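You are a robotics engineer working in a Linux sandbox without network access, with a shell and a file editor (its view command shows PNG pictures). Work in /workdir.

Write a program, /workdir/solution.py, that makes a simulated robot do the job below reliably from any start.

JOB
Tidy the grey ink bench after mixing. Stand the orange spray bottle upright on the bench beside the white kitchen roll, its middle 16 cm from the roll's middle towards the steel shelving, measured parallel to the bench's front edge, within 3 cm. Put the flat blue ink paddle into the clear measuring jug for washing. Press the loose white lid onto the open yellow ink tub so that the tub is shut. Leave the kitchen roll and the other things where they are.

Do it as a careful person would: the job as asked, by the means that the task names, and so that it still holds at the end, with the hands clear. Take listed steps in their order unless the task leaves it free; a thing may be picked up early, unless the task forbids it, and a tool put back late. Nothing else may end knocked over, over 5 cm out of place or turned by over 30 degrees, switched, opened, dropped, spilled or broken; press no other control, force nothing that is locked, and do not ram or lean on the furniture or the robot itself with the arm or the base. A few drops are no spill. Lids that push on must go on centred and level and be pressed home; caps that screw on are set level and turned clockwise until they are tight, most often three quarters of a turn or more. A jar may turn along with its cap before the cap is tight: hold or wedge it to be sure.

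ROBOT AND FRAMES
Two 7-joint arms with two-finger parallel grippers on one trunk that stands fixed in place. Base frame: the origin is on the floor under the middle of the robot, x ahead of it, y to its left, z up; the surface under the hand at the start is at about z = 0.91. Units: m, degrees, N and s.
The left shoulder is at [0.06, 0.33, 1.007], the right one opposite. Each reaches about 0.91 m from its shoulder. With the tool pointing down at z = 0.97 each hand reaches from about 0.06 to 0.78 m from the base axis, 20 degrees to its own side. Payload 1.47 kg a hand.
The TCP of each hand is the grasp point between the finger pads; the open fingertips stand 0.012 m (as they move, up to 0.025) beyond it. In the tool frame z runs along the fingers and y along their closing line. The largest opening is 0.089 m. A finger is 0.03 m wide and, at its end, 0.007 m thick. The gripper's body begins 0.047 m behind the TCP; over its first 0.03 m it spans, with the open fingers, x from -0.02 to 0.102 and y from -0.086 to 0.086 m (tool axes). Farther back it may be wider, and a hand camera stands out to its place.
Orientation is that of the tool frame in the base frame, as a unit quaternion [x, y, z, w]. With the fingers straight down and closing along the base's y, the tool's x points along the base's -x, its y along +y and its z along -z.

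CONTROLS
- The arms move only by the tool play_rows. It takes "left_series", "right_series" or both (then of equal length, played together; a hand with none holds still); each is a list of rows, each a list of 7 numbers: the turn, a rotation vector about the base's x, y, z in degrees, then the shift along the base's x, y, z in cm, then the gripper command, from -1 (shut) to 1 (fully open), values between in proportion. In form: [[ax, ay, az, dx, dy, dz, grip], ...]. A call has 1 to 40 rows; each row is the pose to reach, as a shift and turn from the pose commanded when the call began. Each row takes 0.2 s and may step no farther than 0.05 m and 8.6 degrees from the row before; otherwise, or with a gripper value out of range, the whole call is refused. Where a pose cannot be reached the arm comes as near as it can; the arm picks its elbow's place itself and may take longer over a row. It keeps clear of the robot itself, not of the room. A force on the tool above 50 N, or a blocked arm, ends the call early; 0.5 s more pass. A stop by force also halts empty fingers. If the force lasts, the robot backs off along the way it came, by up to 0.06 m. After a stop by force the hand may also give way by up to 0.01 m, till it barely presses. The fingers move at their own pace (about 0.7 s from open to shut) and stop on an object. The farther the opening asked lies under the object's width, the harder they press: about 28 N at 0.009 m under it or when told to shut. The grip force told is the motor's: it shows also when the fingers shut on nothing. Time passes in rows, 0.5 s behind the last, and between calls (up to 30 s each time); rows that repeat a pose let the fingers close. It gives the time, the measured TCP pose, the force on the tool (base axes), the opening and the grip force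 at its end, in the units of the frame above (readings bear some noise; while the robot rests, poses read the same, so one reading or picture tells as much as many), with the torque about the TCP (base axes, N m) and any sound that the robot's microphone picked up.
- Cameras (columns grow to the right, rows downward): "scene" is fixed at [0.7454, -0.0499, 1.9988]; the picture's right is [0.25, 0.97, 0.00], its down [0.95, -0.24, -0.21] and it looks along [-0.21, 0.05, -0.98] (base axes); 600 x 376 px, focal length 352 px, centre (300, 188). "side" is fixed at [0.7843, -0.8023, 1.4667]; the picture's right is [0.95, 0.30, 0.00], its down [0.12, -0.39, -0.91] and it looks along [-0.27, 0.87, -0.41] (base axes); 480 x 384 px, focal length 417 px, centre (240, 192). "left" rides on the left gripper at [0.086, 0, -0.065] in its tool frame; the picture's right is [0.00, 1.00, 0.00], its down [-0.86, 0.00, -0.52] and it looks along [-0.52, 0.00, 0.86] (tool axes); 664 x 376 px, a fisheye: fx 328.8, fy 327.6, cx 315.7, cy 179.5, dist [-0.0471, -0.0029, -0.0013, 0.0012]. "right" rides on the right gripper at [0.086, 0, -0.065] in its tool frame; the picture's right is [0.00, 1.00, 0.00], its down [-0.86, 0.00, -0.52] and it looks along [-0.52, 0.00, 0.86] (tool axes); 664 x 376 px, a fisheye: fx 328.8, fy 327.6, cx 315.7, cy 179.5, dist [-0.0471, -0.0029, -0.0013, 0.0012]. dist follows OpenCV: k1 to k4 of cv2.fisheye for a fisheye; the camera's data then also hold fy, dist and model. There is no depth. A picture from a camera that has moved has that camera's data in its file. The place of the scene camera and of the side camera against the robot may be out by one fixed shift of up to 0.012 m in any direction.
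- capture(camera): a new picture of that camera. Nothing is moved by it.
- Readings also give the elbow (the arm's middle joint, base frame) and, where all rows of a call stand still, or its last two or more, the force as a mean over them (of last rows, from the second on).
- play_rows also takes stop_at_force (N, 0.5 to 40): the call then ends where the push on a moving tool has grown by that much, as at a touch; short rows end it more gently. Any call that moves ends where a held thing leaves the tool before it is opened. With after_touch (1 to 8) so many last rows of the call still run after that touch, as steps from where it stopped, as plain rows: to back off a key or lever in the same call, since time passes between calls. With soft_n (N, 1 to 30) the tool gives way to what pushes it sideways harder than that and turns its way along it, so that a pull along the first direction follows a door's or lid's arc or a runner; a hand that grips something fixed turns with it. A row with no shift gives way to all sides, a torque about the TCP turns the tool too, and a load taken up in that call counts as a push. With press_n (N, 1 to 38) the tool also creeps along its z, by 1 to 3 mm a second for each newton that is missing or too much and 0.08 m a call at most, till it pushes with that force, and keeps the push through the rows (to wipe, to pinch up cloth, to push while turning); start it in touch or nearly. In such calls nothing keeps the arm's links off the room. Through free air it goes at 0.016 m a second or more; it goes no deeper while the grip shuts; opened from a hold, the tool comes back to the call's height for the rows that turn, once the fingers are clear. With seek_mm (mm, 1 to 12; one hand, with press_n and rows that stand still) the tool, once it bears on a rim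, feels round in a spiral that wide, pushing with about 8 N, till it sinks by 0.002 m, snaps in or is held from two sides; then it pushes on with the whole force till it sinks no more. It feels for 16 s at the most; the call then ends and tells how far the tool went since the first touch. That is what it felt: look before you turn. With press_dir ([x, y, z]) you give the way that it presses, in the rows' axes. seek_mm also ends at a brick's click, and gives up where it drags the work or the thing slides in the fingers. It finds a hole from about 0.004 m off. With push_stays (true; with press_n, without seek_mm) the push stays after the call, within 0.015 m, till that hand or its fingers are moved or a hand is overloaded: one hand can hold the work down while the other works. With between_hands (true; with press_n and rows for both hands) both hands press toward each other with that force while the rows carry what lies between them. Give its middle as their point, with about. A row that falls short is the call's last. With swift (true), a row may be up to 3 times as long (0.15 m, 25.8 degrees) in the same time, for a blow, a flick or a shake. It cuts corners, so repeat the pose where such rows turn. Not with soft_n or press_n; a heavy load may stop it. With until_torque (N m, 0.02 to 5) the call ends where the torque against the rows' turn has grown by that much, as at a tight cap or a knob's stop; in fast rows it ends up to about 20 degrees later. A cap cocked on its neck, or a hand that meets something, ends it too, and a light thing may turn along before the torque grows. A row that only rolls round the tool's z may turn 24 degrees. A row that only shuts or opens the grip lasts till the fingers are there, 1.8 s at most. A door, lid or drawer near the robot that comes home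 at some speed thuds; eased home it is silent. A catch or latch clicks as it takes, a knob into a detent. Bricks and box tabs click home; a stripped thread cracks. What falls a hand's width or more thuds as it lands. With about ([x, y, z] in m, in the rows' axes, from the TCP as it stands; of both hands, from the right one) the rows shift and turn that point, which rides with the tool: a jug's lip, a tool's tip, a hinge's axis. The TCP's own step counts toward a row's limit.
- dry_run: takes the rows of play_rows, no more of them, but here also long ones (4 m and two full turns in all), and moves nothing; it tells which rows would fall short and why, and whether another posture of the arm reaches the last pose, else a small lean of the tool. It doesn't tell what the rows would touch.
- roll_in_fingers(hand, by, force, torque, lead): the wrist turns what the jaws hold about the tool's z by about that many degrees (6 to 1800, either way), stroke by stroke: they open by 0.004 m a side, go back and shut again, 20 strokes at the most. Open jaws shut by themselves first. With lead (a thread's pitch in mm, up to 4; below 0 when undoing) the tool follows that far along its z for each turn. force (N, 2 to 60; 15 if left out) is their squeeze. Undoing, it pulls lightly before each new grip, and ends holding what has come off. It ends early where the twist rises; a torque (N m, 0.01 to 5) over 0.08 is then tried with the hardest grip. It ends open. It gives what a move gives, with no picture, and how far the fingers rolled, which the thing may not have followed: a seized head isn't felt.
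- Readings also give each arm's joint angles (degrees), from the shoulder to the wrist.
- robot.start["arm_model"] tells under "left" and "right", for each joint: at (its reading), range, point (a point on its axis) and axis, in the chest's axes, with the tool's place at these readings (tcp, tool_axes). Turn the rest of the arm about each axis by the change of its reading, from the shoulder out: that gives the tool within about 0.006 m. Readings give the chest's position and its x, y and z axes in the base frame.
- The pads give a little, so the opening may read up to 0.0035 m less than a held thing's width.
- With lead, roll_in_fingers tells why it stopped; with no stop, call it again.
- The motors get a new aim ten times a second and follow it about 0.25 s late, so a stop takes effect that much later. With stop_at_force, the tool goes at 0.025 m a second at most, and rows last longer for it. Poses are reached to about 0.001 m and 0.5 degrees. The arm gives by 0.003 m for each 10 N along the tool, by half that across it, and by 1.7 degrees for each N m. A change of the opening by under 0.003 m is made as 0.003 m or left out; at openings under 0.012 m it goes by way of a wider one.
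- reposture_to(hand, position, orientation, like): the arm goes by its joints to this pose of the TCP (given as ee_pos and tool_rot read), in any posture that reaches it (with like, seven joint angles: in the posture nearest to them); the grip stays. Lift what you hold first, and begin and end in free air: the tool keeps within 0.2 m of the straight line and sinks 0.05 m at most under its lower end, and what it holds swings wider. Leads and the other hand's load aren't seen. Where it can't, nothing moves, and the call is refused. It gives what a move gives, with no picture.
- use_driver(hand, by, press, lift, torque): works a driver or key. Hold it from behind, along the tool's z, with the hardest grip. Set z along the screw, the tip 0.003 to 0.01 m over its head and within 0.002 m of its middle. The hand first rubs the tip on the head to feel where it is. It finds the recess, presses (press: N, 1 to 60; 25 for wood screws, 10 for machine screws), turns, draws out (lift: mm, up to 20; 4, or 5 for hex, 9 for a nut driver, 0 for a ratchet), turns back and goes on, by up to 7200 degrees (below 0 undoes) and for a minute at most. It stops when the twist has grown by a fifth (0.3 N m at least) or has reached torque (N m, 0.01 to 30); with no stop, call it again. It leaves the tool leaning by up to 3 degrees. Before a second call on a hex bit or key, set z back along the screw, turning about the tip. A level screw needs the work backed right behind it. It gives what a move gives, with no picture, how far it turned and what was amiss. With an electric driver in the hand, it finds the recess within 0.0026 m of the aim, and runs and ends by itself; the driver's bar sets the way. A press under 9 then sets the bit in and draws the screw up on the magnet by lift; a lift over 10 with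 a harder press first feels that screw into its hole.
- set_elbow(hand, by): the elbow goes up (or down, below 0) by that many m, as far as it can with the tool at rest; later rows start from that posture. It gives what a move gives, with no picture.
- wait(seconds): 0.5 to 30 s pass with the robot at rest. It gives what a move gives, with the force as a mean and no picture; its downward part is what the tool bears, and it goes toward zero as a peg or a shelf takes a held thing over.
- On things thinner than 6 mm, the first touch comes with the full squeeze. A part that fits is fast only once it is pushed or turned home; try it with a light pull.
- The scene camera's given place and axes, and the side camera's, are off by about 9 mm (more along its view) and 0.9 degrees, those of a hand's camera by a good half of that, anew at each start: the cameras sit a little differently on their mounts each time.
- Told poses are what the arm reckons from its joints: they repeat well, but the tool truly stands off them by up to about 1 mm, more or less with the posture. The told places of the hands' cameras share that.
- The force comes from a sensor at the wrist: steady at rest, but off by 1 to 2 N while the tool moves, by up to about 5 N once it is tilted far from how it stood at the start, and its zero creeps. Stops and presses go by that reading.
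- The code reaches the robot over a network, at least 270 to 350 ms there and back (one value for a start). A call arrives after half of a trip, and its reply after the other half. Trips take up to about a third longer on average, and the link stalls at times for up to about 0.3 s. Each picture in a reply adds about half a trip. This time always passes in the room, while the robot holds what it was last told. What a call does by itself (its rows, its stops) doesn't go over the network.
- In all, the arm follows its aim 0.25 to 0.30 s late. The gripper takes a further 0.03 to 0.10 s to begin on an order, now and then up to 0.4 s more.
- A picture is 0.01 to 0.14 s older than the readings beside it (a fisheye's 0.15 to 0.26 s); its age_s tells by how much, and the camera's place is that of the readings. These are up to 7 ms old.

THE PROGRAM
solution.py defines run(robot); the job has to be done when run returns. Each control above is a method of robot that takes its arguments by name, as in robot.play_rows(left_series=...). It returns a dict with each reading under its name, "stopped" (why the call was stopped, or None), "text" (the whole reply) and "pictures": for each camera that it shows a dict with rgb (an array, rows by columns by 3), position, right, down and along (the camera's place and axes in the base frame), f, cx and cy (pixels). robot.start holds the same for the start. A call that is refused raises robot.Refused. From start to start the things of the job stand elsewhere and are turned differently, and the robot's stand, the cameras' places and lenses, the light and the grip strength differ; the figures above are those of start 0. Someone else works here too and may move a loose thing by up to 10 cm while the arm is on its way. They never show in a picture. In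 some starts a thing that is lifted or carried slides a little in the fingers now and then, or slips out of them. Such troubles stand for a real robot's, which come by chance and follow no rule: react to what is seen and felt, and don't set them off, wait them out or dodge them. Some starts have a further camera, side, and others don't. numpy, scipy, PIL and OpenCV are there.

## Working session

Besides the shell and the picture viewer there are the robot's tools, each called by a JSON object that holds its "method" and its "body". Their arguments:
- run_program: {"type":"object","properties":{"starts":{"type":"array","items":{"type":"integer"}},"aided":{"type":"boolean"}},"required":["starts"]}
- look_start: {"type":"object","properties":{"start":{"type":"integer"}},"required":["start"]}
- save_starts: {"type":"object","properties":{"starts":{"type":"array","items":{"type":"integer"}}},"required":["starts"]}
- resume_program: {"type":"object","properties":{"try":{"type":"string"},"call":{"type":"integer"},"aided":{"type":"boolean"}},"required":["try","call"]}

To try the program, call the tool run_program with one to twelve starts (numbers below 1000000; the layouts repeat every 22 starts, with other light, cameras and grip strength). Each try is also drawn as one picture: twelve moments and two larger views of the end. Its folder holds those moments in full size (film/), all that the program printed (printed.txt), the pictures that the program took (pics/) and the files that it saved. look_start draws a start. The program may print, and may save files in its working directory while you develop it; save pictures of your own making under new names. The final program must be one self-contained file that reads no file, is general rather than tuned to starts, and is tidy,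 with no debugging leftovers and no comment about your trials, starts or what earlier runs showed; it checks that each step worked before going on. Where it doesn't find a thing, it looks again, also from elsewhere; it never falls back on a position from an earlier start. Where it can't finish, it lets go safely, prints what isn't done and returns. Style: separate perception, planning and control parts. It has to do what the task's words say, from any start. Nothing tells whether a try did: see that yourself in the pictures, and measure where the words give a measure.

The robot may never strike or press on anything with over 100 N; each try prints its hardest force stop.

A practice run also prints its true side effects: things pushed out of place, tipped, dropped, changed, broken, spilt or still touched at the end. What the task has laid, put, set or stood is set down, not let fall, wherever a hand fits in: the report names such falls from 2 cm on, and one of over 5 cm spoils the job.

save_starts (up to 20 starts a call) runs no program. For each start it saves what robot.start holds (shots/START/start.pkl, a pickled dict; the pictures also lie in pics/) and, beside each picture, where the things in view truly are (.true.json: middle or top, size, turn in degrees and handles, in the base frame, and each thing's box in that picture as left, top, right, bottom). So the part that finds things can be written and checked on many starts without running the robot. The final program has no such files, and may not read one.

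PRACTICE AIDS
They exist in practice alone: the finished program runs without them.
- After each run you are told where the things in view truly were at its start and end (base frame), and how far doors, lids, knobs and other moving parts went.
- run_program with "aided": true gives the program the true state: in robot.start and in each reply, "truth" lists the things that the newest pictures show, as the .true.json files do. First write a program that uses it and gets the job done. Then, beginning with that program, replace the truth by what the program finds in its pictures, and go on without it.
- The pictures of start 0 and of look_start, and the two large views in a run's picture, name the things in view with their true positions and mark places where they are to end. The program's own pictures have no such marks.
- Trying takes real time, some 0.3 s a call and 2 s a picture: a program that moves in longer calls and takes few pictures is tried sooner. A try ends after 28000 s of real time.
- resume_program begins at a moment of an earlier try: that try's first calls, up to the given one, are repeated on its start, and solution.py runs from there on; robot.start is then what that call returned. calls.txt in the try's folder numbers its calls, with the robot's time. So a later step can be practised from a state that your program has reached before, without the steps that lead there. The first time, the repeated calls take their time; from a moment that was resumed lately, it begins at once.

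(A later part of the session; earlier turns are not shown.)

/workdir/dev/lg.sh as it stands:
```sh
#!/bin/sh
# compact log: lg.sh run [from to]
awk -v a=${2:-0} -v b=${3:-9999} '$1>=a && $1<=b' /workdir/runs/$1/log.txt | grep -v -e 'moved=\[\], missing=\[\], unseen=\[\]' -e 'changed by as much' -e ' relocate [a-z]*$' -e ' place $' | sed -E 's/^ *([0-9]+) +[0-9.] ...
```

```bash
cd /workdir; cat src/p0_geometry.py
```

```text
"""Tidy the ink bench: stand the spray bottle beside the kitchen roll, put the
paddle into the measuring jug and press the lid onto the ink tub.

The file has five parts: geometry, perception, planning, control and the job.
Lengths are in metres, angles in radians, poses are 4 x 4 matrices in the base
frame, and most functions work on whole arrays of points or poses at once.
"""
import copy
import itertools
from contextlib import suppress
from functools import cached_property
from typing import Callable, NamedTuple

import cv2
import numpy as np
from scipy.ndimage import map_coordinates
from scipy.optimize import least_squares
from scipy.spatial import ConvexHull
from scipy.spatial.transform import Rotation
from scipy.special import expit, ndtr

# =============================================================================
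# Geometry: poses, the shapes of the things and the shape of the robot
# =============================================================================

X, Y, Z = np.eye(3)
DEG = np.pi / 180
HANDS = ("left", "right")
OTHER = {"left": "right", "right": "left"}
SIDE = {"left": 1.0, "right": -1.0}
BENCH = 0.91
OPEN = 0.0887


class Setback(Exception):
    """A step did not go as planned and has to be thought through again."""


def norm(vectors):
    return np.sqrt(np.einsum("...i,...i->...", vectors, vectors))


def unit(vectors):
    vectors = np.asarray(vectors, float)
    return vectors / (norm(vectors)[..., None] + 1e-12)


def rotation(vectors):
    """Rotation matrices from rotation vectors."""
    vectors = np.asarray(vectors, float)
    matrices = Rotation.from_rotvec(vectors.reshape(-1, 3)).as_matrix()
    return matrices.reshape(vectors.shape + (3,))


def rotation_vector(matrices):
    vectors = Rotation.from_matrix(matrices.reshape(-1, 3, 3)).as_rotvec()
    return vectors.reshape(matrices.shape[:-1])


def about(axis, angles):
    return rotation(np.multiply.outer(angles, axis))


def axes_from(z, x):
    """The frame with this z axis whose x axis lies nearest to the given one."""
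    z, x = np.broadcast_arrays(unit(z), np.asarray(x, float))
    y = unit(np.cross(z, x))
    return np.stack([np.cross(y, z), y, z], -1)


def pose(position=(0, 0, 0), axes=np.eye(3)):
    position = np.asarray(position, float)
    count = np.broadcast_shapes(position.shape[:-1], axes.shape[:-2])
    result = np.zeros(count + (4, 4))
    result[..., :3, :3], result[..., :3, 3], result[..., 3, 3] = axes, position, 1
    return result


def place_of(poses):
    return poses[..., :3, 3]


def axes_of(poses):
    return poses[..., :3, :3]


def shifted(poses, by):
    return pose(place_of(poses) + by, axes_of(poses))


def backed(poses, by):
    """Tool poses drawn back along the fingers."""
    return shifted(poses, -by * poses[..., :3, 2])


def inverse(poses):
    return np.linalg.inv(poses)


def transform(poses, points):
    """Points (..., n, 3) given in the frames of poses (..., 4, 4)."""
    return points @ axes_of(poses).swapaxes(-1, -2) + place_of(poses)[..., None, :]


def seen_from(one_pose, points):
    return (points - place_of(one_pose)) @ axes_of(one_pose)


def on_bench(x, y, yaw=0.0):
    return pose(np.stack(np.broadcast_arrays(x, y, BENCH), -1), about(Z, yaw))


def at_height(poses, height):
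    return shifted(poses, (BENCH + height - poses[..., 2, 3:]) * Z)


def combine(*sides):
    """Signed distance from the signed distances along perpendicular directions."""
    sides = np.array(np.broadcast_arrays(*sides))
    return np.sqrt((np.maximum(sides, 0) ** 2).sum(0)) + np.minimum(sides.max(0), 0)


def circle(count):
    angles = np.arange(count) * 2 * np.pi / count
    return np.c_[np.cos(angles), np.sin(angles), np.zeros(count)]


def lathed(*levels):
    """Corners of a round or oval piece, from (height, half width[, half depth]) levels."""
    return np.vstack([circle(32) * (level[1], level[-1], 0) + level[0] * Z for level in levels])


def mirrored(*corners):
    """Corners of a piece that is symmetric about its xz plane."""
    return np.vstack([np.array(corners) * (1, y, 1) for y in (-1, 1)])


def block(xs, half_width, zs):
    return mirrored(*itertools.product(xs, [half_width], zs))


def laid(corners):
    """An upright piece laid down along x."""
    return corners[..., [2, 0, 1]]


class Shape:
    """A union of convex pieces; the plain ones don't have the thing's telling colour."""

    def __init__(self, *coloured, plain=()):
        self.coloured, self.pieces = len(coloured), coloured + plain
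        self.planes = [np.unique(ConvexHull(piece).equations.round(6), axis=0)
                       for piece in self.pieces]
        self.corners = np.vstack(self.pieces)
        self.middle = (self.corners.min(0) + self.corners.max(0)) / 2
        self.radius = norm(self.corners - self.middle).max()

    def middle_at(self, poses):
        return transform(poses, self.middle[None])[..., 0, :]

    def distance(self, points):
        result = norm(points - self.middle) - self.radius
        near = result < 0.08
        result[near] = np.min([(points[near] @ planes[:, :3].T + planes[:, 3]).max(1)
                               for planes in self.planes], 0)
        return result


# Round things and the brush have their origin on the bench, and the jug's x points
# to its handle. The bottle's x runs from its foot to its head and its y towards the
# trigger. The paddle's x runs from its middle to the blade and its y across it.

TUB_RADIUS, TUB_HEIGHT, INK_LEVEL = 0.061, 0.107, 0.068
LID_RADIUS, LID_HEIGHT = 0.065, 0.0095
ROLL_RADIUS, ROLL_HEIGHT = 0.056, 0.23
LID_SEAT = TUB_HEIGHT - 0.005
JUG_RADIUS, JUG_HEIGHT, JUG_FLOOR = 0.058, 0.145, 0.006
PADDLE_HALF, HANDLE_WIDTH, BOTTLE_WIDTH, BOTTLE_DEPTH = 0.125, 0.022, 0.08, 0.052

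SHAPES = {
    "bottle": Shape(
        laid(lathed((0.0, 0.0395, 0.025), (0.005, 0.0408, 0.0265), (0.0735, 0.041, 0.0265),
                    (0.085, 0.0385, 0.026), (0.1, 0.032, 0.023), (0.135, 0.0135))),
        laid(lathed((0.131, 0.0135), (0.166, 0.0135))),
        laid(lathed((0.1635, 0.0165), (0.19, 0.0165))),
        laid(block((0.039, 0.044), 0.007, (0.156, 0.195))),
        laid(block((0.046, 0.0555), 0.007, (0.206, 0.22))),
        plain=(laid(block((-0.042, 0.046), 0.015, (0.19, 0.225))),)),
    "paddle": Shape(
        block((-PADDLE_HALF, 0.04), 0.011, (-0.005, 0.005)),
        mirrored(*[(x, y, z) for x, y in ((0.04, 0.011), (0.06, 0.022), (PADDLE_HALF, 0.022))
                   for z in (-0.002, 0.002)])),
    "brush": Shape(
        mirrored(*[(x, y, z) for z in (0.025, 0.034) for x, y in (
            (-0.081, 0.014), (-0.072, 0.023), (0.039, 0.031), (0.054, 0.027), (0.08, 0.006))]),
        mirrored((-0.074, 0.011, 0.034), (-0.068, 0.012, 0.073), (-0.052, 0.0095, 0.083),
                 (0.033, 0.0095, 0.083), (0.051, 0.012, 0.072), (0.064, 0.011, 0.034)),
        plain=(block((-0.075, 0.06), 0.026, (0.0, 0.025)),)),
    "jug": Shape(
        lathed((0.0, 0.051), (JUG_HEIGHT, JUG_RADIUS + 0.002)),
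        block((-0.072, 0.102), 0.014, (0.12, JUG_HEIGHT)),
        block((0.08, 0.102), 0.014, (0.04, JUG_HEIGHT))),
    "tub": Shape(lathed((0.0, 0.055), (TUB_HEIGHT, TUB_RADIUS))),
    "lid": Shape(lathed((0.0, LID_RADIUS), (LID_HEIGHT, LID_RADIUS))),
    "roll": Shape(lathed((0.0, ROLL_RADIUS), (ROLL_HEIGHT, ROLL_RADIUS))),
}

# The poses in which things come to rest, on a bench whose top is at zero.
FACES = pose(axes=about(X, np.array([0, np.pi])))
LYING = {"bottle": pose(0.032 * Z, about(Y, 5 * DEG)) @ FACES, "paddle": pose(0.0055 * Z) @ FACES,
         "brush": FACES[:1]}
RESTS = {**LYING, "bottle": (*LYING["bottle"], pose(axes=about(Y, -90 * DEG)))}

# Balls (x, y, z, radius) that cover what a hand may carry.
LOAD_BALLS = {
    "bottle": np.array(
        [(x, y, 0, 0.028) for x in (0.02, 0.05, 0.08) for y in (-0.016, 0.016)]
        + [(0.12, 0, 0, 0.026), (0.16, 0, 0, 0.02), (0.165, 0.042, 0, 0.013)]
        + [(0.207, y, 0, 0.021) for y in (-0.026, 0.008, 0.042)]),
    "paddle": np.array(
        [(x, 0, 0, 0.012) for x in np.arange(-0.115, 0.06, 0.03)]
        + [(x, y, 0, 0.012) for x in (0.08, 0.115) for y in (-0.012, 0.012)]),
    "brush": np.array([(x, 0, 0.03, 0.03) for x in (-0.052, -0.02, 0.02, 0.05)]),
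    "lid": np.c_[circle(20) * (LID_RADIUS - 0.005) + 0.005 * Z, np.full(20, 0.006)],
}

# Balls (joint, x, y, z, radius) round the right arm's links; the left mirrors them.
LINK_BALLS = np.array([
    (0, 0, 0, -0.1, 0.06), (0, 0, 0, 0, 0.065),
    (1, 0, 0.09, 0, 0.06), (1, 0, 0.09, 0.08, 0.06), (1, 0, 0, 0.12, 0.06),
    (1, 0, 0, 0.2, 0.06), (2, 0, 0, -0.04, 0.06), (2, 0.0525, 0, 0, 0.065),
    (3, 0, -0.07, 0, 0.06), (3, -0.04, -0.07, 0.07, 0.06), (3, -0.0775, 0, 0.1, 0.055),
    (3, -0.0775, 0, 0.16, 0.055), (4, 0, -0.025, -0.135, 0.05), (4, 0, -0.055, -0.07, 0.045),
    (4, 0, -0.05, 0, 0.05), (5, 0, 0.005, 0, 0.055), (5, -0.076, 0, -0.012, 0.05),
    (5, -0.076, 0, 0.045, 0.05)])
FINGER_BALLS = 12
CAMERA_IN_TOOL = pose((0.086, 0, -0.065), axes_from((-0.52, 0, 0.86), Y))


def fingertip_reach(opening):
    """How far the fingertips stand beyond the TCP."""
    return np.interp(opening, (0, 0.022, 0.045, 0.067, OPEN),
                     (0.0246, 0.0256, 0.024, 0.020, 0.0125))


def hand_balls(opening):
    """Balls round the gripper in the tool frame, those of the fingers first."""
    tip, half = fingertip_reach(opening), opening / 2
    balls = [(x * (0.015 - radius), y * (half + radius), tip - back, radius)
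             for back, radius in ((0.004, 0.004), (0.02, 0.008), (0.04, 0.01))
             for x in (-1, 1) for y in (-1, 1)]
    for y in (-1, 1):
        balls += [(0, y * (half + 0.018), tip - 0.056, 0.017),               # knuckles
                  (0, y * (0.047 + 0.62 * half), tip - 0.078, 0.016),
                  (-0.012, y * 0.014, -0.057, 0.011), (0.012, y * 0.014, -0.057, 0.011),
                  (0, y * 0.028, -0.075, 0.027), (0, y * 0.024, -0.11, 0.033),  # body
                  (0, y * 0.018, -0.15, 0.042),
                  (-0.049, y * 0.009, -0.092, 0.012), (-0.049, y * 0.009, -0.114, 0.012)]
    balls += [(0.09, 0, -0.078, 0.026), (0.064, 0, -0.115, 0.026)]           # camera
    return np.array(balls)


def room_in_hand(name, grasps, opening):
    """How far a thing stays from the gripper's body and camera in these grasps."""
    body = hand_balls(opening)[FINGER_BALLS:]
    return (SHAPES[name].distance(transform(grasps, body[:, :3])) - body[:, 3]).min(-1)


class Arm:
    """Kinematics of one arm, for many postures at once."""

    def __init__(self, hand, start):
        model = start["arm_model"][hand]
        chest = pose(start["chest position"], np.array(start["chest axes"]).T)
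        points = transform(chest, np.array(model["point"] + [model["tcp"]]))
        axes = unit(model["axis"]) @ axes_of(chest).T
        tool = axes_of(chest) @ np.array(model["tool_axes"]).T
        for i, reading in enumerate(model["at"]):
            undo = rotation(-axes[i] * reading * DEG)
            points[i + 1:] = (points[i + 1:] - points[i]) @ undo.T + points[i]
            axes[i + 1:] = axes[i + 1:] @ undo.T
            tool = undo @ tool
        self.shoulder, self.links, self.axes = points[0], np.diff(points, axis=0), axes
        self.tool = axes_from(tool[:, 2], tool[:, 0])
        self.cross = np.cross(np.eye(3), axes[:, None])
        self.limits = np.array(model["range"]).T * DEG
        self.link_balls = LINK_BALLS * (1, 1, -SIDE[hand], 1, 1)

    def frames(self, joints):
        """Places (n, 8, 3) and axes (n, 8, 3, 3) of the seven joints and the tool."""
        sin, cos = np.sin(joints)[..., None, None], np.cos(joints)[..., None, None]
        turns = np.eye(3) + sin * self.cross + (1 - cos) * (self.cross @ self.cross)
        places, axes = [np.tile(self.shoulder, (len(joints), 1))], [turns[:, 0]]
        for i in range(7):
            places.append(places[-1] + axes[-1] @ self.links[i])
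            axes.append(axes[-1] @ (turns[:, i + 1] if i < 6 else self.tool))
        return np.stack(places, 1), np.stack(axes, 1)

    def follow(self, joints, paths):
        """Joints (n, k, 7) with which the controller would track tool paths
        (n, k, 4, 4), moving them as little as it can, and by how much it misses."""
        joints = np.broadcast_to(joints, (len(paths), 7))
        postures, misses = [], []
        for targets in paths.swapaxes(0, 1):
            for _ in range(3):
                places, axes = self.frames(joints)
                turn = np.cross(axes[:, 7], axes_of(targets), axis=1).sum(2) / 2
                error = np.hstack([place_of(targets) - places[:, 7], 0.25 * turn])
                spin = np.einsum("nijk,ik->nij", axes[:, :7], self.axes)
                sweep = np.cross(spin, places[:, 7:] - places[:, :7])
                jacobian = np.concatenate([sweep, 0.25 * spin], 2)
                gram = jacobian.swapaxes(1, 2) @ jacobian + 2e-5 * np.eye(6)
                step = (jacobian @ np.linalg.solve(gram, error[..., None]))[..., 0]
                joints = joints + step / np.maximum(1, norm(step) / 0.5)[:, None]
            postures.append(joints)
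            misses.append(norm(error))
        return np.stack(postures, 1), np.stack(misses, 1)

    def balls(self, joints, opening):
        """Centres (n, m, 3) and radii (m) of the balls round the hand, then the arm."""
        places, axes = self.frames(joints)
        hand = hand_balls(opening)
        balls = np.vstack([hand, self.link_balls[:, 1:]])
        link = np.r_[np.full(len(hand), 7), self.link_balls[:, 0]].astype(int)
        offsets = np.einsum("nmij,mj->nmi", axes[:, link], balls[:, :3])
        return places[:, link] + offsets, balls[:, 3]


def raised(lids):
    """Whether lids are up at the tub's rim rather than down on the bench."""
    return bool(np.all(lids[..., 2, 3] > BENCH + TUB_HEIGHT / 2))


class Scene:
    """What is known of the bench and of the things on it."""

    def __init__(self):
        self.things, self.carried = {}, None
        self.front = self.wall = self.end = None
        self.brush_home = None    # where the brush stood before anything was dropped

    def resting(self):
        return [name for name in self.things if name != self.carried]

    def distance(self, points, skip=()):
        """How far points are from the furniture and the things, the bench top apart."""
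        x, y, z = np.moveaxis(points, -1, 0)
        if self.front is None:
            return np.minimum(combine(0.2 - x, z - BENCH - ROLL_HEIGHT - 0.03), 0.82 - x)
        shelving = combine(self.front + 0.15 - x, y - self.end)
        sundries = combine(self.front - x, y - self.end - 0.27, z - BENCH - 0.095)
        result = np.minimum(self.wall - x, np.minimum(shelving, sundries))
        for name, where in self.things.items():
            if name not in skip:
                result = np.minimum(result, SHAPES[name].distance(seen_from(where, points)))
        return result

    def note_drop(self):
        """What was carried has fallen: it may lie anywhere, and may have struck the brush."""
        del self.things[self.carried]
        if self.brush_home is None:
            self.brush_home = self.things.get("brush")

    def covered(self):
        """Whether the lid lies on the tub."""
        return {"tub", "lid"} <= set(self.resting()) and raised(self.things["lid"])

    def infer_tub(self):
        """A lid that lies up at the rim hides the tub, and tells where that is."""
        if "lid" in self.resting() and raised(self.things["lid"]):
            self.things["tub"] = at_height(self.things["lid"], 0.0)

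    def inset(self, points):
        """How far inside the bench's outline points lie, seen from above."""
        x, y = points[..., 0], points[..., 1]
        return np.minimum(np.minimum(x - self.front, self.wall - x), y - self.end)
```

```bash
cd /workdir; for a in "029_start47 28 45" "035_start79 28 42" "035_start81 74 92" "033_start70 56 72"; do echo == $a; sh dev/lg.sh $a | cut -c1-200; done
```

```text
== 029_start47 28 45
29  m bottle True 0.95 (.705 .131 .942) yaw1 el-5 err[0.4,-0.6,0.2] 
30  grip left .0792 
31     ! play_rows {'stopped': 'stopped in row 6 (left hand): the held thing left the tool
34  seen bottle (.074 .001 -.054) tilt22.3 cam+1 was (.085 -.000 -.001) tilt20.3 cam+1 cert 0.86 err[1.2,3.0,-0.4] w.0195 tt 94 
37  place SETBACK the bottle has slipped out of the fingers
42 find bottle err[2.4,-0.0,-0.8] 
== 035_start79 28 42
29  m bottle True 0.96 (.705 .098 .942) yaw1 el-5 err[-0.3,0.3,0.2] 
30  grip left .0791 
31     ! play_rows {'stopped': 'stopped in row 6 (left hand): the held thing left the tool
34 seen bottle (.083 -.006 -.056) tilt25.0 cam+1 was (.085 .001 -.000) tilt25.4 cam+1 cert 0.9 err[-0.8,-2.2,-1.9] w.0136 tt 94 
34 place LOOSE
36  place SETBACK the bottle has slipped out of the fingers
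41 find bottle err[2.0,1.2,-0.8] 
== 035_start81 74 92
74  m bottle True 1.0 (.675 .308 .942) yaw153 el-5 err[-3.5,-1.4,0.2] 
76  m bottle True 0.58 (.676 .306 .942) yaw153 el-5 err[-2.3,-4.0,0.2] 
77  grip left .0792 
78     ! play_rows {'stopped': 'stopped in row 5 (left hand): the held thing left the tool
81 seen bottle (.101 .000 -.043) tilt-37.4 cam-1 was (.087 .001 -.000) tilt-30.3 cam-1 cert 0.89 err[-4.7,-4.5,7.8] w.0317 tt 95 
81 place LOOSE
82     ! play_rows {'stopped': 'stopped in row 7 (left hand): the held thing left the tool
82     joints off by 12 left [40,-6,-44,131,37,25,-64] [42,-12,-47,136,43,20,-76]
82  place SETBACK a move was cut short: stopped in row 7 (left hand): the held thing left the tool
88 find bottle err[-2.8,-0.3,-0.8] 
== 033_start70 56 72
57   m roll True 0.82 (.528 .403 .910) yaw0 el0 err[-0.1,-0.9,0.0] 
58  seen bottle (.072 .001 -.023) tilt21.5 cam-1 was (.078 .002 -.020) tilt5.3 cam-1 cert 0.87 err[-4.1,-5.0,0.3] w.0781 tt 110 
58  place SETBACK the bottle has shifted in the fingers
61  seen bottle (.072 .001 -.023) tilt21.5 cam-1 was (.072 .001 -.023) tilt21.5 cam-1 cert 0.88 err[-4.2,-4.6,0.2] w.0781 tt 110 
62     ! play_rows {'stopped': 'stopped in row 26 (left hand): the held thing left the tool
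62  place SETBACK a move was cut short: stopped in row 26 (left hand): the held thing left the tool
65  seen bottle (.075 .010 -.064) tilt21.1 cam-1 was (.072 .001 -.023) tilt21.5 cam-1 cert 0.85 err[-4.9,-2.2,0.7] w.0431 tt 95 
66     ! play_rows {'stopped': 'stopped in row 1 (left hand): the held thing left the tool
66     joints off by 57 left [7,23,8,78,-4,94,-1] [4,30,-1,63,11,99,56]
66  place SETBACK a move was cut short: stopped in row 1 (left hand): the held thing left the tool
72 find bottle err[-3.0,-1.5,0.2] 
```

```bash
cd /workdir; cat src/p1b_find.py; sed -n 1,120p src/p1a_views.py
```

```text
# ----- Round things and the bench, found by edges that agree between the views -----

RINGS = {  # radius and height of each circular edge
    "tub": ((0.0605, 0.108),),
    "lid": ((0.0635, 0.009),),
    "roll": ((0.0555, 0.229), (0.0205, 0.229)),
    "jug": ((0.0595, 0.146), (0.051, 0.045), (0.0515, 0.01)),
}
JUG_HANDLE = mirrored((0.064, 0.01, 0.1345), (0.095, 0.01, 0.1345),   # ends of its edges
                      (0.094, 0.0105, 0.06), (0.094, 0.0105, 0.125),
                      (0.0965, 0.0, 0.125), (0.0965, 0.009, 0.125)).reshape(-1, 2, 3)


def as_complex(pairs):
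    return pairs[..., 0] + 1j * pairs[..., 1]


def edge_map(views, points):
    """The views' edges laid onto a level grid of points, as complex numbers with
    twice the gradient's angle, and how many views see each point."""
    total, seen = 0, 0
    for view in views:
        pixels = view.project(points)
        edges, clear = as_complex(sample(view.edges, pixels)), sample(view.clear, pixels)
        along_x, along_y = np.gradient(as_complex(pixels), axis=(0, 1))
        gradient = np.sqrt(edges).conj()
        laid = ((along_x * gradient).real + 1j * (along_y * gradient).real) ** 2
        total = total + laid * (clear * np.abs(edges) / (np.abs(laid) + 1e-9))
        seen = seen + clear
    return total, seen


def edge_support(views, points, tangents):
    """Mean agreement (-1 to 1) of the views' edges with curves through points (..., n, 3),
    and how well these show: a view in which a pixel spans a millimetre counts as one."""
    total, seen = 0, 0
    for view in views:
        pixels = view.project(points)
        heading = as_complex(view.project(points + 0.001 * tangents) - pixels) ** 2
        agreement = -(as_complex(sample(view.edges, pixels)) * heading.conj()).real
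        weight = sample(view.clear, pixels) * np.minimum(0.001 / view.pixel_size(points), 1.5)
        total = total + (weight * agreement / (np.abs(heading) + 1e-9)).mean(-1)
        seen = seen + weight.mean(-1)
    return total / (seen + 0.15), seen


def ring_map(views, rings, area, cell=0.003):
    """How well rings agree with the views, for each place on the bench in an area."""
    score = 0
    for radius, height in rings:
        edges, seen = edge_map(views, grid(area, cell, BENCH + height))
        steps = np.arange(-int(radius / cell) - 2, int(radius / cell) + 3) * cell
        offsets = steps[:, None] + 1j * steps
        band = np.maximum(1 - np.abs(np.abs(offsets) - radius) / cell, 0)
        kernel = np.exp(2j * np.angle(offsets)) * band / band.sum()
        support, seen, across = (
            cv2.filter2D(np.float32(image), -1, weights, borderType=cv2.BORDER_CONSTANT)
            for image, weights in ((edges.real, kernel.real), (seen, np.abs(kernel)),
                                   (edges.imag, kernel.imag)))
        score = score + (support + across) / np.sqrt((seen + 0.5) * len(views))
    return score / len(rings)


def fit_rings(views, rings, guess, reach=0.006):
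    """The pose near a guess at which rings agree best with the views, and how well they
    do; that is None where the views hardly show the place."""
    spokes = circle(60)
    points = np.vstack([spokes * radius + height * Z for radius, height in rings])
    tangents = np.tile(np.cross(Z, spokes), (len(rings), 1))
    steps = grid(((-4, 5), (-4, 5)), 1, 0.0).reshape(-1, 3)
    place = place_of(guess)
    for step in (reach / 4, reach / 12, 0.00015):
        support, seen = edge_support(views, (place + step * steps)[:, None] + points, tangents)
        place = place + step * steps[support.argmax()]
    if seen.mean() < 0.27:
        return guess, None
    return pose(place, axes_of(guess)), support.max()


def find_round(views, name, scene, area, level=0.0):
    """The pose of a round thing at a level over the bench, and how well it is seen."""
    places = grid(area, 0.003, BENCH)
    area = tuple((low - 0.075, high + 0.075) for low, high in area)
    score = ring_map(views, np.add(RINGS[name], (0, level)), area)
    score = score[25:25 + places.shape[0], 25:25 + places.shape[1]]
    if name == "tub" or level:
        ink = colour_votes(views, "yellow", places + INK_LEVEL * Z)
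        score *= ink < 0.15 if level else ink > 0.3
    room = scene.distance(places + 0.005 * Z, skip=(name, "paddle", "tub" if level else name))
    score *= (room > 0.03) & (scene.inset(places) > 0.02)
    best = places.reshape(-1, 3)[score.argmax()]
    found, support = fit_rings(views, RINGS[name], pose(best + level * Z))
    return (turn_jug(views, found) if name == "jug" else found), support or 0.0


def turn_jug(views, jug):
    """The jug's pose, turned so that its handle matches the views."""
    starts, ends = JUG_HANDLE.swapaxes(0, 1)
    points = np.linspace(starts, ends, 10).reshape(-1, 3)
    tangents = np.tile(unit(ends - starts), (10, 1))
    poses = pose(place_of(jug), about(Z, np.arange(0, 360, 1.5) * DEG))
    support, _ = edge_support(views, transform(poses, points),
                              tangents @ axes_of(poses).swapaxes(1, 2))
    return poses[support.argmax()]


def find_bench(views):
    """The bench's front edge and wall (x) and its end at the shelving (y)."""
    points = grid(SEARCH_AREA, 0.003, BENCH)
    edges, seen = edge_map(views, points)
    across = edges.real / (seen + 2)
    xs, ys = points[:, 0, 0], points[0, :, 1]
    along_y = across[:, np.abs(ys) < 0.45].mean(1)
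    front, wall = (xs[np.argmax(along_y * side)] for side in (xs < 0.5, xs > 0.75))
    along_x = -across[(xs > front) & (xs < wall)].mean(0)
    return front, wall, ys[np.argmax(along_x * (ys < -0.4))]


# ----- Coloured things, found by their outlines -----

COLOUR_OF = {"bottle": "orange", "paddle": "blue", "brush": "blue"}


def colour_votes(views, colour, points):
    """The share of the views that show a colour where points lie."""
    votes, seen = 0, 0.5
    for view in views:
        pixels = view.project(points)
        clear = sample(view.clear, pixels)
        depth = -sample(view.outline(colour), pixels) * view.pixel_size(points)
        votes, seen = votes + clear * np.clip(0.5 + depth / 0.006, 0, 1), seen + clear
    return votes / seen


def rim_points(view, shape, where):
    """Points of a shape, in its own frame, that form its coloured outline in a view."""
    eye, loops, rims = seen_from(where, place_of(view.pose)), [], []
    for piece in shape.pieces:
        rays = (piece - eye) @ axes_from(piece.mean(0) - eye, (1, 2, 3))
        if rays[:, 2].min() < 0.002:
            return np.zeros((0, 3))
        hull = ConvexHull(rays[:, :2] / rays[:, 2:]).vertices
        loops.append(piece[np.r_[hull, hull[0]]])
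    cones = [unit(np.cross(loop[1:] - eye, loop[:-1] - eye)) for loop in loops]
    for loop, own in zip(loops[:shape.coloured], cones):
        run = np.r_[0, norm(np.diff(loop, axis=0)).cumsum()]
        rim = np.array([np.interp(np.arange(0, run[-1], 0.004), run, part) for part in loop.T]).T
        for cone in cones:
            if cone is not own:
                rim = rim[(unit(rim - eye) @ cone.T).max(1) > 0.002]
        rims.append(rim)
    rim = np.vstack(rims)
    return rim[view.sees(transform(where, rim))]


def fit_outline(views, name, guess, freedom=(0.03, 0.5), frame=None, witnesses=1):
    """The pose near a guess whose outline matches the views best, and the share of
    that outline which the views confirm; it is None where fewer of them than the
    witnesses wanted show the place. Freedom is how far the guess may be off in place
    and in angle, for all axes or for each axis of a frame."""
    shape = SHAPES[name]
    frame = pose(shape.middle_at(guess)) if frame is None else frame
    spread = np.concatenate([np.broadcast_to(part, 3) for part in freedom])
    local = inverse(frame) @ guess

    def varied(values):
        return frame @ pose(values[:3], rotation(values[3:])) @ local

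    def misses(where, rims):
        return np.concatenate([
            sample_finely(view.outline(COLOUR_OF[name]), view.project(transform(where, rim)))
            * view.pixel_size(place_of(where)) for view, rim in zip(views, rims)])

    def residuals(values, rims, noise):
        return np.r_[misses(varied(values * spread), rims) / noise, values]

    where, values = guess, np.zeros(6)
    for scale in (0.008, 0.003, 0.001):
        rims = [rim_points(view, shape, where) for view in views]
        sizes = np.repeat([view.pixel_size(place_of(where)) for view in views],
                          [len(rim) for rim in rims])
        if sum(len(rim) >= 30 for rim in rims) < witnesses:
            return guess, None
        values = least_squares(residuals, values, loss="arctan", f_scale=0.5, max_nfev=15,
                               args=(rims, 3 * np.hypot(scale, sizes))).x
        where = varied(values * spread)
    confirmed = np.abs(misses(where, rims)) < 0.0012 + np.maximum(sizes, 0.001)
    return where, np.average(confirmed, weights=1 / sizes)


def settled(name, where):
    """The pose at rest on the bench that is close to a given one, if there is any."""
    shape = SHAPES[name]
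    for rest in RESTS[name]:
        turn = axes_of(where) @ axes_of(rest).T
        result = on_bench(0, 0, np.arctan2(turn[1, 0] - turn[0, 1], turn[0, 0] + turn[1, 1])) @ rest
        offset = shape.middle_at(where) - shape.middle_at(result)
        if name == "brush" or (turn[2, 2] > np.cos(25 * DEG) and abs(offset[2]) < 0.01):
            return shifted(result, offset * (1, 1, 0))
    return None


def fit_resting(views, name, guess, shift, turn):
    """Like fit_outline; a thing that seems to lie flat on the bench is kept so."""
    flat = settled(name, guess)
    if flat is None:
        return fit_outline(views, name, guess, (shift, turn))
    return fit_outline(views, name, flat, ((shift, shift, 0), (0, 0, turn)))


def nudged(poses, shape, shifts, turns):
    """Poses shifted along a thing's own axes and turned about its middle."""
    return poses @ pose(shape.middle + shifts, rotation(turns)) @ pose(-shape.middle)


def filling(views, name, random):
    """A function that tells how well a thing at some poses fills patches of its colour."""
    shape, colour = SHAPES[name], COLOUR_OF[name]
    points = random.uniform(shape.corners.min(0) - 0.02, shape.corners.max(0) + 0.02, (6000, 3))
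    depth = Shape(*shape.pieces[:shape.coloured]).distance(points)
    near = (np.abs(depth - 0.014) < 0.006) & (np.abs(points[:, 2] - shape.middle[2]) < 0.008)
    inside, beside = points[depth < 0][:40], points[near][:40]
    return lambda poses: (colour_votes(views, colour, transform(poses, inside)).mean(-1)
                          - 0.7 * colour_votes(views, colour, transform(poses, beside)).mean(-1))


def rough_poses(views, name, cells, random):
    """A few distinct poses at which a thing fills cells of its colour, the best first."""
    shape, merit = SHAPES[name], filling(views, name, random)
    first, second = cells[random.integers(len(cells), size=(2, 40000))]
    keep = np.argsort(np.abs(norm(second - first) / shape.radius - 0.9) > 0.6, kind="stable")[:1500]
    length = unit((second - first)[keep] * (1, 1, name != "brush") + 1e-6 * X)
    width = np.cross(Z, length) + random.normal(size=length.shape) * np.abs(length[:, 2:])
    poses = pose((first + second)[keep] / 2, laid(axes_from(length, width))) @ pose(-shape.middle)
    poses = poses[np.argsort(-merit(poses))[:60]]
    for size in (0.014, 0.009, 0.005):
        shifts, turns = random.normal(0, size, (2, 16, len(poses), 3))
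        tried = np.concatenate([poses[None], nudged(poses, shape, shifts, 12 * turns)])
        poses = tried[merit(tried).argmax(0), np.arange(len(poses))]
    chosen = []
    for where in poses[np.argsort(-merit(poses))]:
        if all(norm(place_of(where - other)) > 0.025 or where[:3, 0] @ other[:3, 0] < 0.9
               for other in chosen):
            chosen.append(where)
    return chosen[:5]


def find_coloured(views, name, scene, random):
    """The pose of a coloured thing anywhere over the bench, and how well it is seen."""
    cells = np.vstack([grid(SEARCH_AREA, 0.011, BENCH + height).reshape(-1, 3)
                       for height in np.arange(0.006, 0.25, 0.02)])
    cells = cells[scene.inset(cells) > -0.02]
    cells = cells[colour_votes(views, COLOUR_OF[name], cells) > 0.55]
    if len(cells) < 3:
        return pose(), 0.0
    turns = {"bottle": X, "paddle": Z, "brush": Z}[name] * [[0], [np.pi]]
    guesses = [nudged(where, SHAPES[name], 0, turn)
               for where in rough_poses(views, name, cells, random) for turn in turns]
    fits = [fit_outline(views, name, guess, witnesses=2) for guess in guesses]
    fits = sorted((fit for fit in fits if fit[1]), key=lambda fit: -fit[1])[:3]
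    fits = [fit_resting(views, name, where, 0.03, 0.5) for where, _ in fits]
    return max([(pose(), 0.0), *fits], key=lambda fit: fit[1] or 0.0)


# =============================================================================
# Perception: cameras, their calibration, and finding the bench and the things
# =============================================================================

SEARCH_AREA = ((0.18, 1.06), (-0.72, 0.80))


def grid(area, cell, z):
    xs, ys = (np.arange(low, high, cell) for low, high in area)
    return np.stack(np.broadcast_arrays(xs[:, None], ys[None, :], z), -1)


def around(place, reach):
    return tuple((place[i] - reach, place[i] + reach) for i in range(2))


def sample(image, pixels):
    """Image values at pixel positions of any array shape; zero outside the image."""
    flat = pixels.reshape(-1, 2).astype(np.float32)
    sheet = np.resize(flat, (len(flat) // 512 + 1, 512, 2))
    values = cv2.remap(image, sheet, None, cv2.INTER_LINEAR)
    return values.reshape((-1,) + image.shape[2:])[:len(flat)].reshape(
        pixels.shape[:-1] + image.shape[2:])


def sample_finely(image, pixels):
    """Like sample, for few pixels of a plain image, and smooth enough to fit with."""
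    return map_coordinates(image, pixels.T[::-1], output=float, order=1, mode="nearest")


def vertex(before, peak, after):
    """Where a parabola through three equally spaced values peaks, in steps."""
    return 0.5 * (before - after) / min(before - 2 * peak + after, -1e-9)


class View:
    """One picture, with its camera's model and a mask of where the robot is in the way."""

    def __init__(self, camera, picture, robot_balls, mount=np.eye(4), jug=None):
        self.camera, self.rgb = camera, np.ascontiguousarray(picture["rgb"][..., :3])
        self.told = pose(picture["position"], axes_from(picture["along"], picture["right"]))
        self.pose = self.told @ mount
        self.focal = np.array([picture["f"], picture.get("fy", picture["f"])])
        self.centre = np.array([picture["cx"], picture["cy"]])
        self.fisheye = picture["dist"] if picture.get("model") == "fisheye" else None
        self.clear = self.mask(*robot_balls)
        self.jug, self.outlines = jug, {}

    def project(self, points):
        local = seen_from(self.pose, points)
        if self.fisheye is None:
            return local[..., :2] / np.maximum(local[..., 2:], 1e-3) * self.focal + self.centre
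        off_axis = norm(local[..., :2]) + 1e-9
        angle = np.minimum(np.arctan2(off_axis, local[..., 2]), 1.5)
        bent = angle * np.polyval([*self.fisheye[::-1], 1.0], angle * angle)
        return local[..., :2] * (bent / off_axis)[..., None] * self.focal + self.centre

    def pixel_size(self, points):
        return norm(points - place_of(self.pose)) / self.focal[0]

    def mask(self, centres, radii):
        clear = np.zeros(self.rgb.shape[:2], np.float32)
        clear[2:-2, 2:-2] = 1
        if self.fisheye is not None:
            pixels = np.moveaxis(np.indices(clear.shape)[::-1], 0, -1)
            clear[norm((pixels - self.centre) / self.focal) > 0.97] = 0
        for centre, radius in zip(centres, radii + (0.005 if self.camera in HANDS else 0.015)):
            line_of_sight = centre - place_of(self.pose)
            if line_of_sight @ self.pose[:3, 2] > radius:
                disc = pose(centre, axes_from(line_of_sight, self.pose[:3, 0]))
                corners = self.project(transform(disc, circle(16) * radius))
                cv2.fillPoly(clear, [np.int32(corners.clip(-5000, 5000))], 0)
        return clear

    def without(self, shape, where):
        """The same view, with a thing and what lies behind it masked out."""
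        view = copy.copy(self)
        view.clear = self.clear.copy()
        for piece in shape.pieces:
            corners = np.int32(self.project(transform(where, piece)).clip(-5000, 5000))
            cv2.fillConvexPoly(view.clear, cv2.convexHull(corners), 0)
            cv2.polylines(view.clear, [cv2.convexHull(corners)], True, 0, 7)
        return view

    def sees(self, points):
        """Which points show in their true colour: the jug's wall washes it out."""
        seen = sample(self.clear, self.project(points)) > 0.99
        if self.jug is not None:
            low, eye = seen_from(self.jug, points), seen_from(self.jug, place_of(self.pose))
            share = np.clip((JUG_HEIGHT - low[:, 2:]) / (eye[2] - low[:, 2:]), 0, 1)
            radii = norm(np.linspace(low, low + share * (eye - low), 16)[..., :2])
            seen &= (radii.min(0) > JUG_RADIUS) | (radii.max(0) < JUG_RADIUS - 0.002)
        return seen

    @cached_property
    def colours(self):
        """The picture, smoothed a little and balanced so that the bench is grey."""
        image = cv2.GaussianBlur(self.rgb.astype(np.float32), (0, 0), 0.6) + 4
        pixels = image[::4, ::4][self.clear[::4, ::4] > 0]
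        dull = pixels[(np.ptp(pixels, axis=1) < 0.3 * pixels.max(1)) & (pixels.max(1) < 245)]
        if len(dull) > 100:
            image /= np.median(dull / dull.mean(1, keepdims=True), axis=0)
        return image

    @cached_property
    def edges(self):
        """Edge strength (0 to 1) times the cosine and sine of twice the gradient's angle."""
        level = cv2.GaussianBlur(np.log(self.colours + 20), (0, 0), 0.7)
        dx, dy = (cv2.Sobel(level, cv2.CV_32F, i, 1 - i, scale=1 / 8) for i in (1, 0))
        tensor = np.dstack([(dx * dx - dy * dy).sum(2), (2 * dx * dy).sum(2)])
        strength = norm(tensor)
        noise = np.median(strength[self.clear > 0]) if self.clear.any() else 1.0
        return tensor / (strength + 3 * noise + 1e-9)[..., None]

    def outline(self, colour):
        """Signed distance in pixels to the border of the patches of a colour."""
        if colour not in self.outlines:
            patches = COLOURS[colour](*np.moveaxis(self.colours, -1, 0)).astype(np.uint8)
```

```bash
cd /workdir; cp -r src src_bak6; cat dev/ed.py; cat dev/build.sh; cat dev/data.py | head -30; cat dev/t14.py
```

```text
import glob
def sub(old, new, count=1):
    hits=[p for p in sorted(glob.glob('/workdir/src/p*.py')) if old in open(p).read()]
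    assert len(hits)==1, (hits, old)
    s=open(hits[0]).read()
    assert count!=1 or s.count(old)==1, ('many', old)
    open(hits[0],'w').write(s.replace(old,new))
def span(first, upto, new):
    hits=[p for p in sorted(glob.glob('/workdir/src/p*.py')) if first in open(p).read()]
    assert len(hits)==1, (hits, first)
    s=open(hits[0]).read(); assert s.count(first)==1
    i=s.index(first); j=len(s) if upto is None else s.index(upto,i+1)
    open(hits[0],'w').write(s[:i]+new+s[j:])
#!/bin/sh
cd /workdir; cat src/p*.py > solution.py; [ "$1" = final ] || cat dev/tail.py >> solution.py; python -m py_compile solution.py && wc -l solution.py
import sys,pickle,glob,time,os
import numpy as np
np.set_printoptions(precision=4,suppress=True,linewidth=190)
def load_src(parts=None):
    g={}
    fs=sorted(glob.glob('/workdir/src/p*.py'))
    src=''.join(open(f).read() for f in fs)
    open('/tmp/sol_all.py','w').write(src)
    sys.path.insert(0,'/tmp'); import sol_all; return sol_all
S=load_src()
globals().update({k:v for k,v in vars(S).items() if not k.startswith('__')})
class R: pass
NAMES={'small spray bottle':'bottle','blue ink paddle':'paddle','measuring jug':'jug','yellow ink tub':'tub','yellow ink tub lid':'lid','kitchen roll':'roll','scrubbing brush':'brush','ink bench worktop':'bench'}
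def truths(T):
    T=T.values() if isinstance(T,dict) else T
    o={NAMES[t['name']]:t for t in T if t['name'] in NAMES}
    if 'jug' in o:
        j=o['jug']; a=j['yaw']*DEG; j['axis']=np.array(j['centre'])-0.015*np.array([np.cos(a),np.sin(a),0])
    return o
def allballs(d):
    b=[d.balls(h) for h in HANDS]; return np.vstack([x[0] for x in b]),np.r_[b[0][1],b[1][1]]
def survey(folder,cal=True):
    D=pickle.load(open(folder+'/survey.pkl','rb')); r=R(); r.start=D['start']; d=Driver(r)
    mf=folder+'/mounts.pkl'; M=pickle.load(open(mf,'rb')) if cal and os.path.exists(mf) else {}
    V=[]
    for c,p in r.start['pictures'].items(): V.append(View(c,p,allballs(d),M.get(c,np.eye(4)))); V[-1].tag='start'
    for t,c,p,st in D['log']:
        d.reply=st; V.append(View(c,p,allballs(d),M.get(c,np.eye(4)))); V[-1].tag=t
    return V,truths(D['truth'])
FOLD=sorted(glob.glob('/workdir/runs/011_*'))+[f'/workdir/runs/010_start{i}' for i in (0,1,3,4,9)]
from far2 import *
import re
for name in sys.argv[1:]:
    try: r=Run(name)
    except Exception as e: print(name,'unreadable'); continue
    for l in open(r.f+'/log.txt'):
        m=re.match(r' *(\d+) +\S+ +grasp_seen -> (\w+) .* was \((.*?)\) tilt(\S+) cam(\S+) .*true tilt (\d+)',l)
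        if not m: continue
        n=int(m[1]); th=m[2]; last=r.load(n)
        if last['n']!=n or th not in last['things']: continue
        vs=[v for v in r.V if n-4<v['n']<=n and all(norm(np.subtract(v['reply'][k],last['reply'][k]))<0.001 for k in('left_ee_pos','right_ee_pos'))]
        if len(vs)<2: continue
        W0=last['things'][th]
        hand=min(HANDS,key=lambda h:norm(place_of(r.d.pose(h))-SHAPES[th].middle_at(W0)))
        views=[r.view(v) for v in vs]; tool=r.d.pose(hand); g=inverse(W0)@tool
        t=time.time(); g1=r.eyes.grasp_seen(views,hand,th,g); t=time.time()-t
        W1=tool@inverse(g1); ax=0 if th=='bottle' else 2
        tilt=lambda W:np.arccos(W[2,ax])/DEG
        tr=last['truth'][th]; err=norm(SHAPES[th].middle_at(W1)-tr[0])*1e3; et=abs(tilt(W1)-tr[2])
        if th=='paddle': et=min(et,abs(180-tilt(W1)-tr[2]))
        flag=err>5 or et>4
        print('%s %s %d %s true %d prior %.0f seen %.0f err %.1f age %d room %.0f shift %.0f [%.1fs]'%('BAD' if flag else 'ok',name,n,th,tr[2],tilt(W0),tilt(W1),err,n-tr[3],room_in_hand(th,g1,r.d.opening(hand))*1e3,norm(place_of(g1-g))*1e3,t))
```

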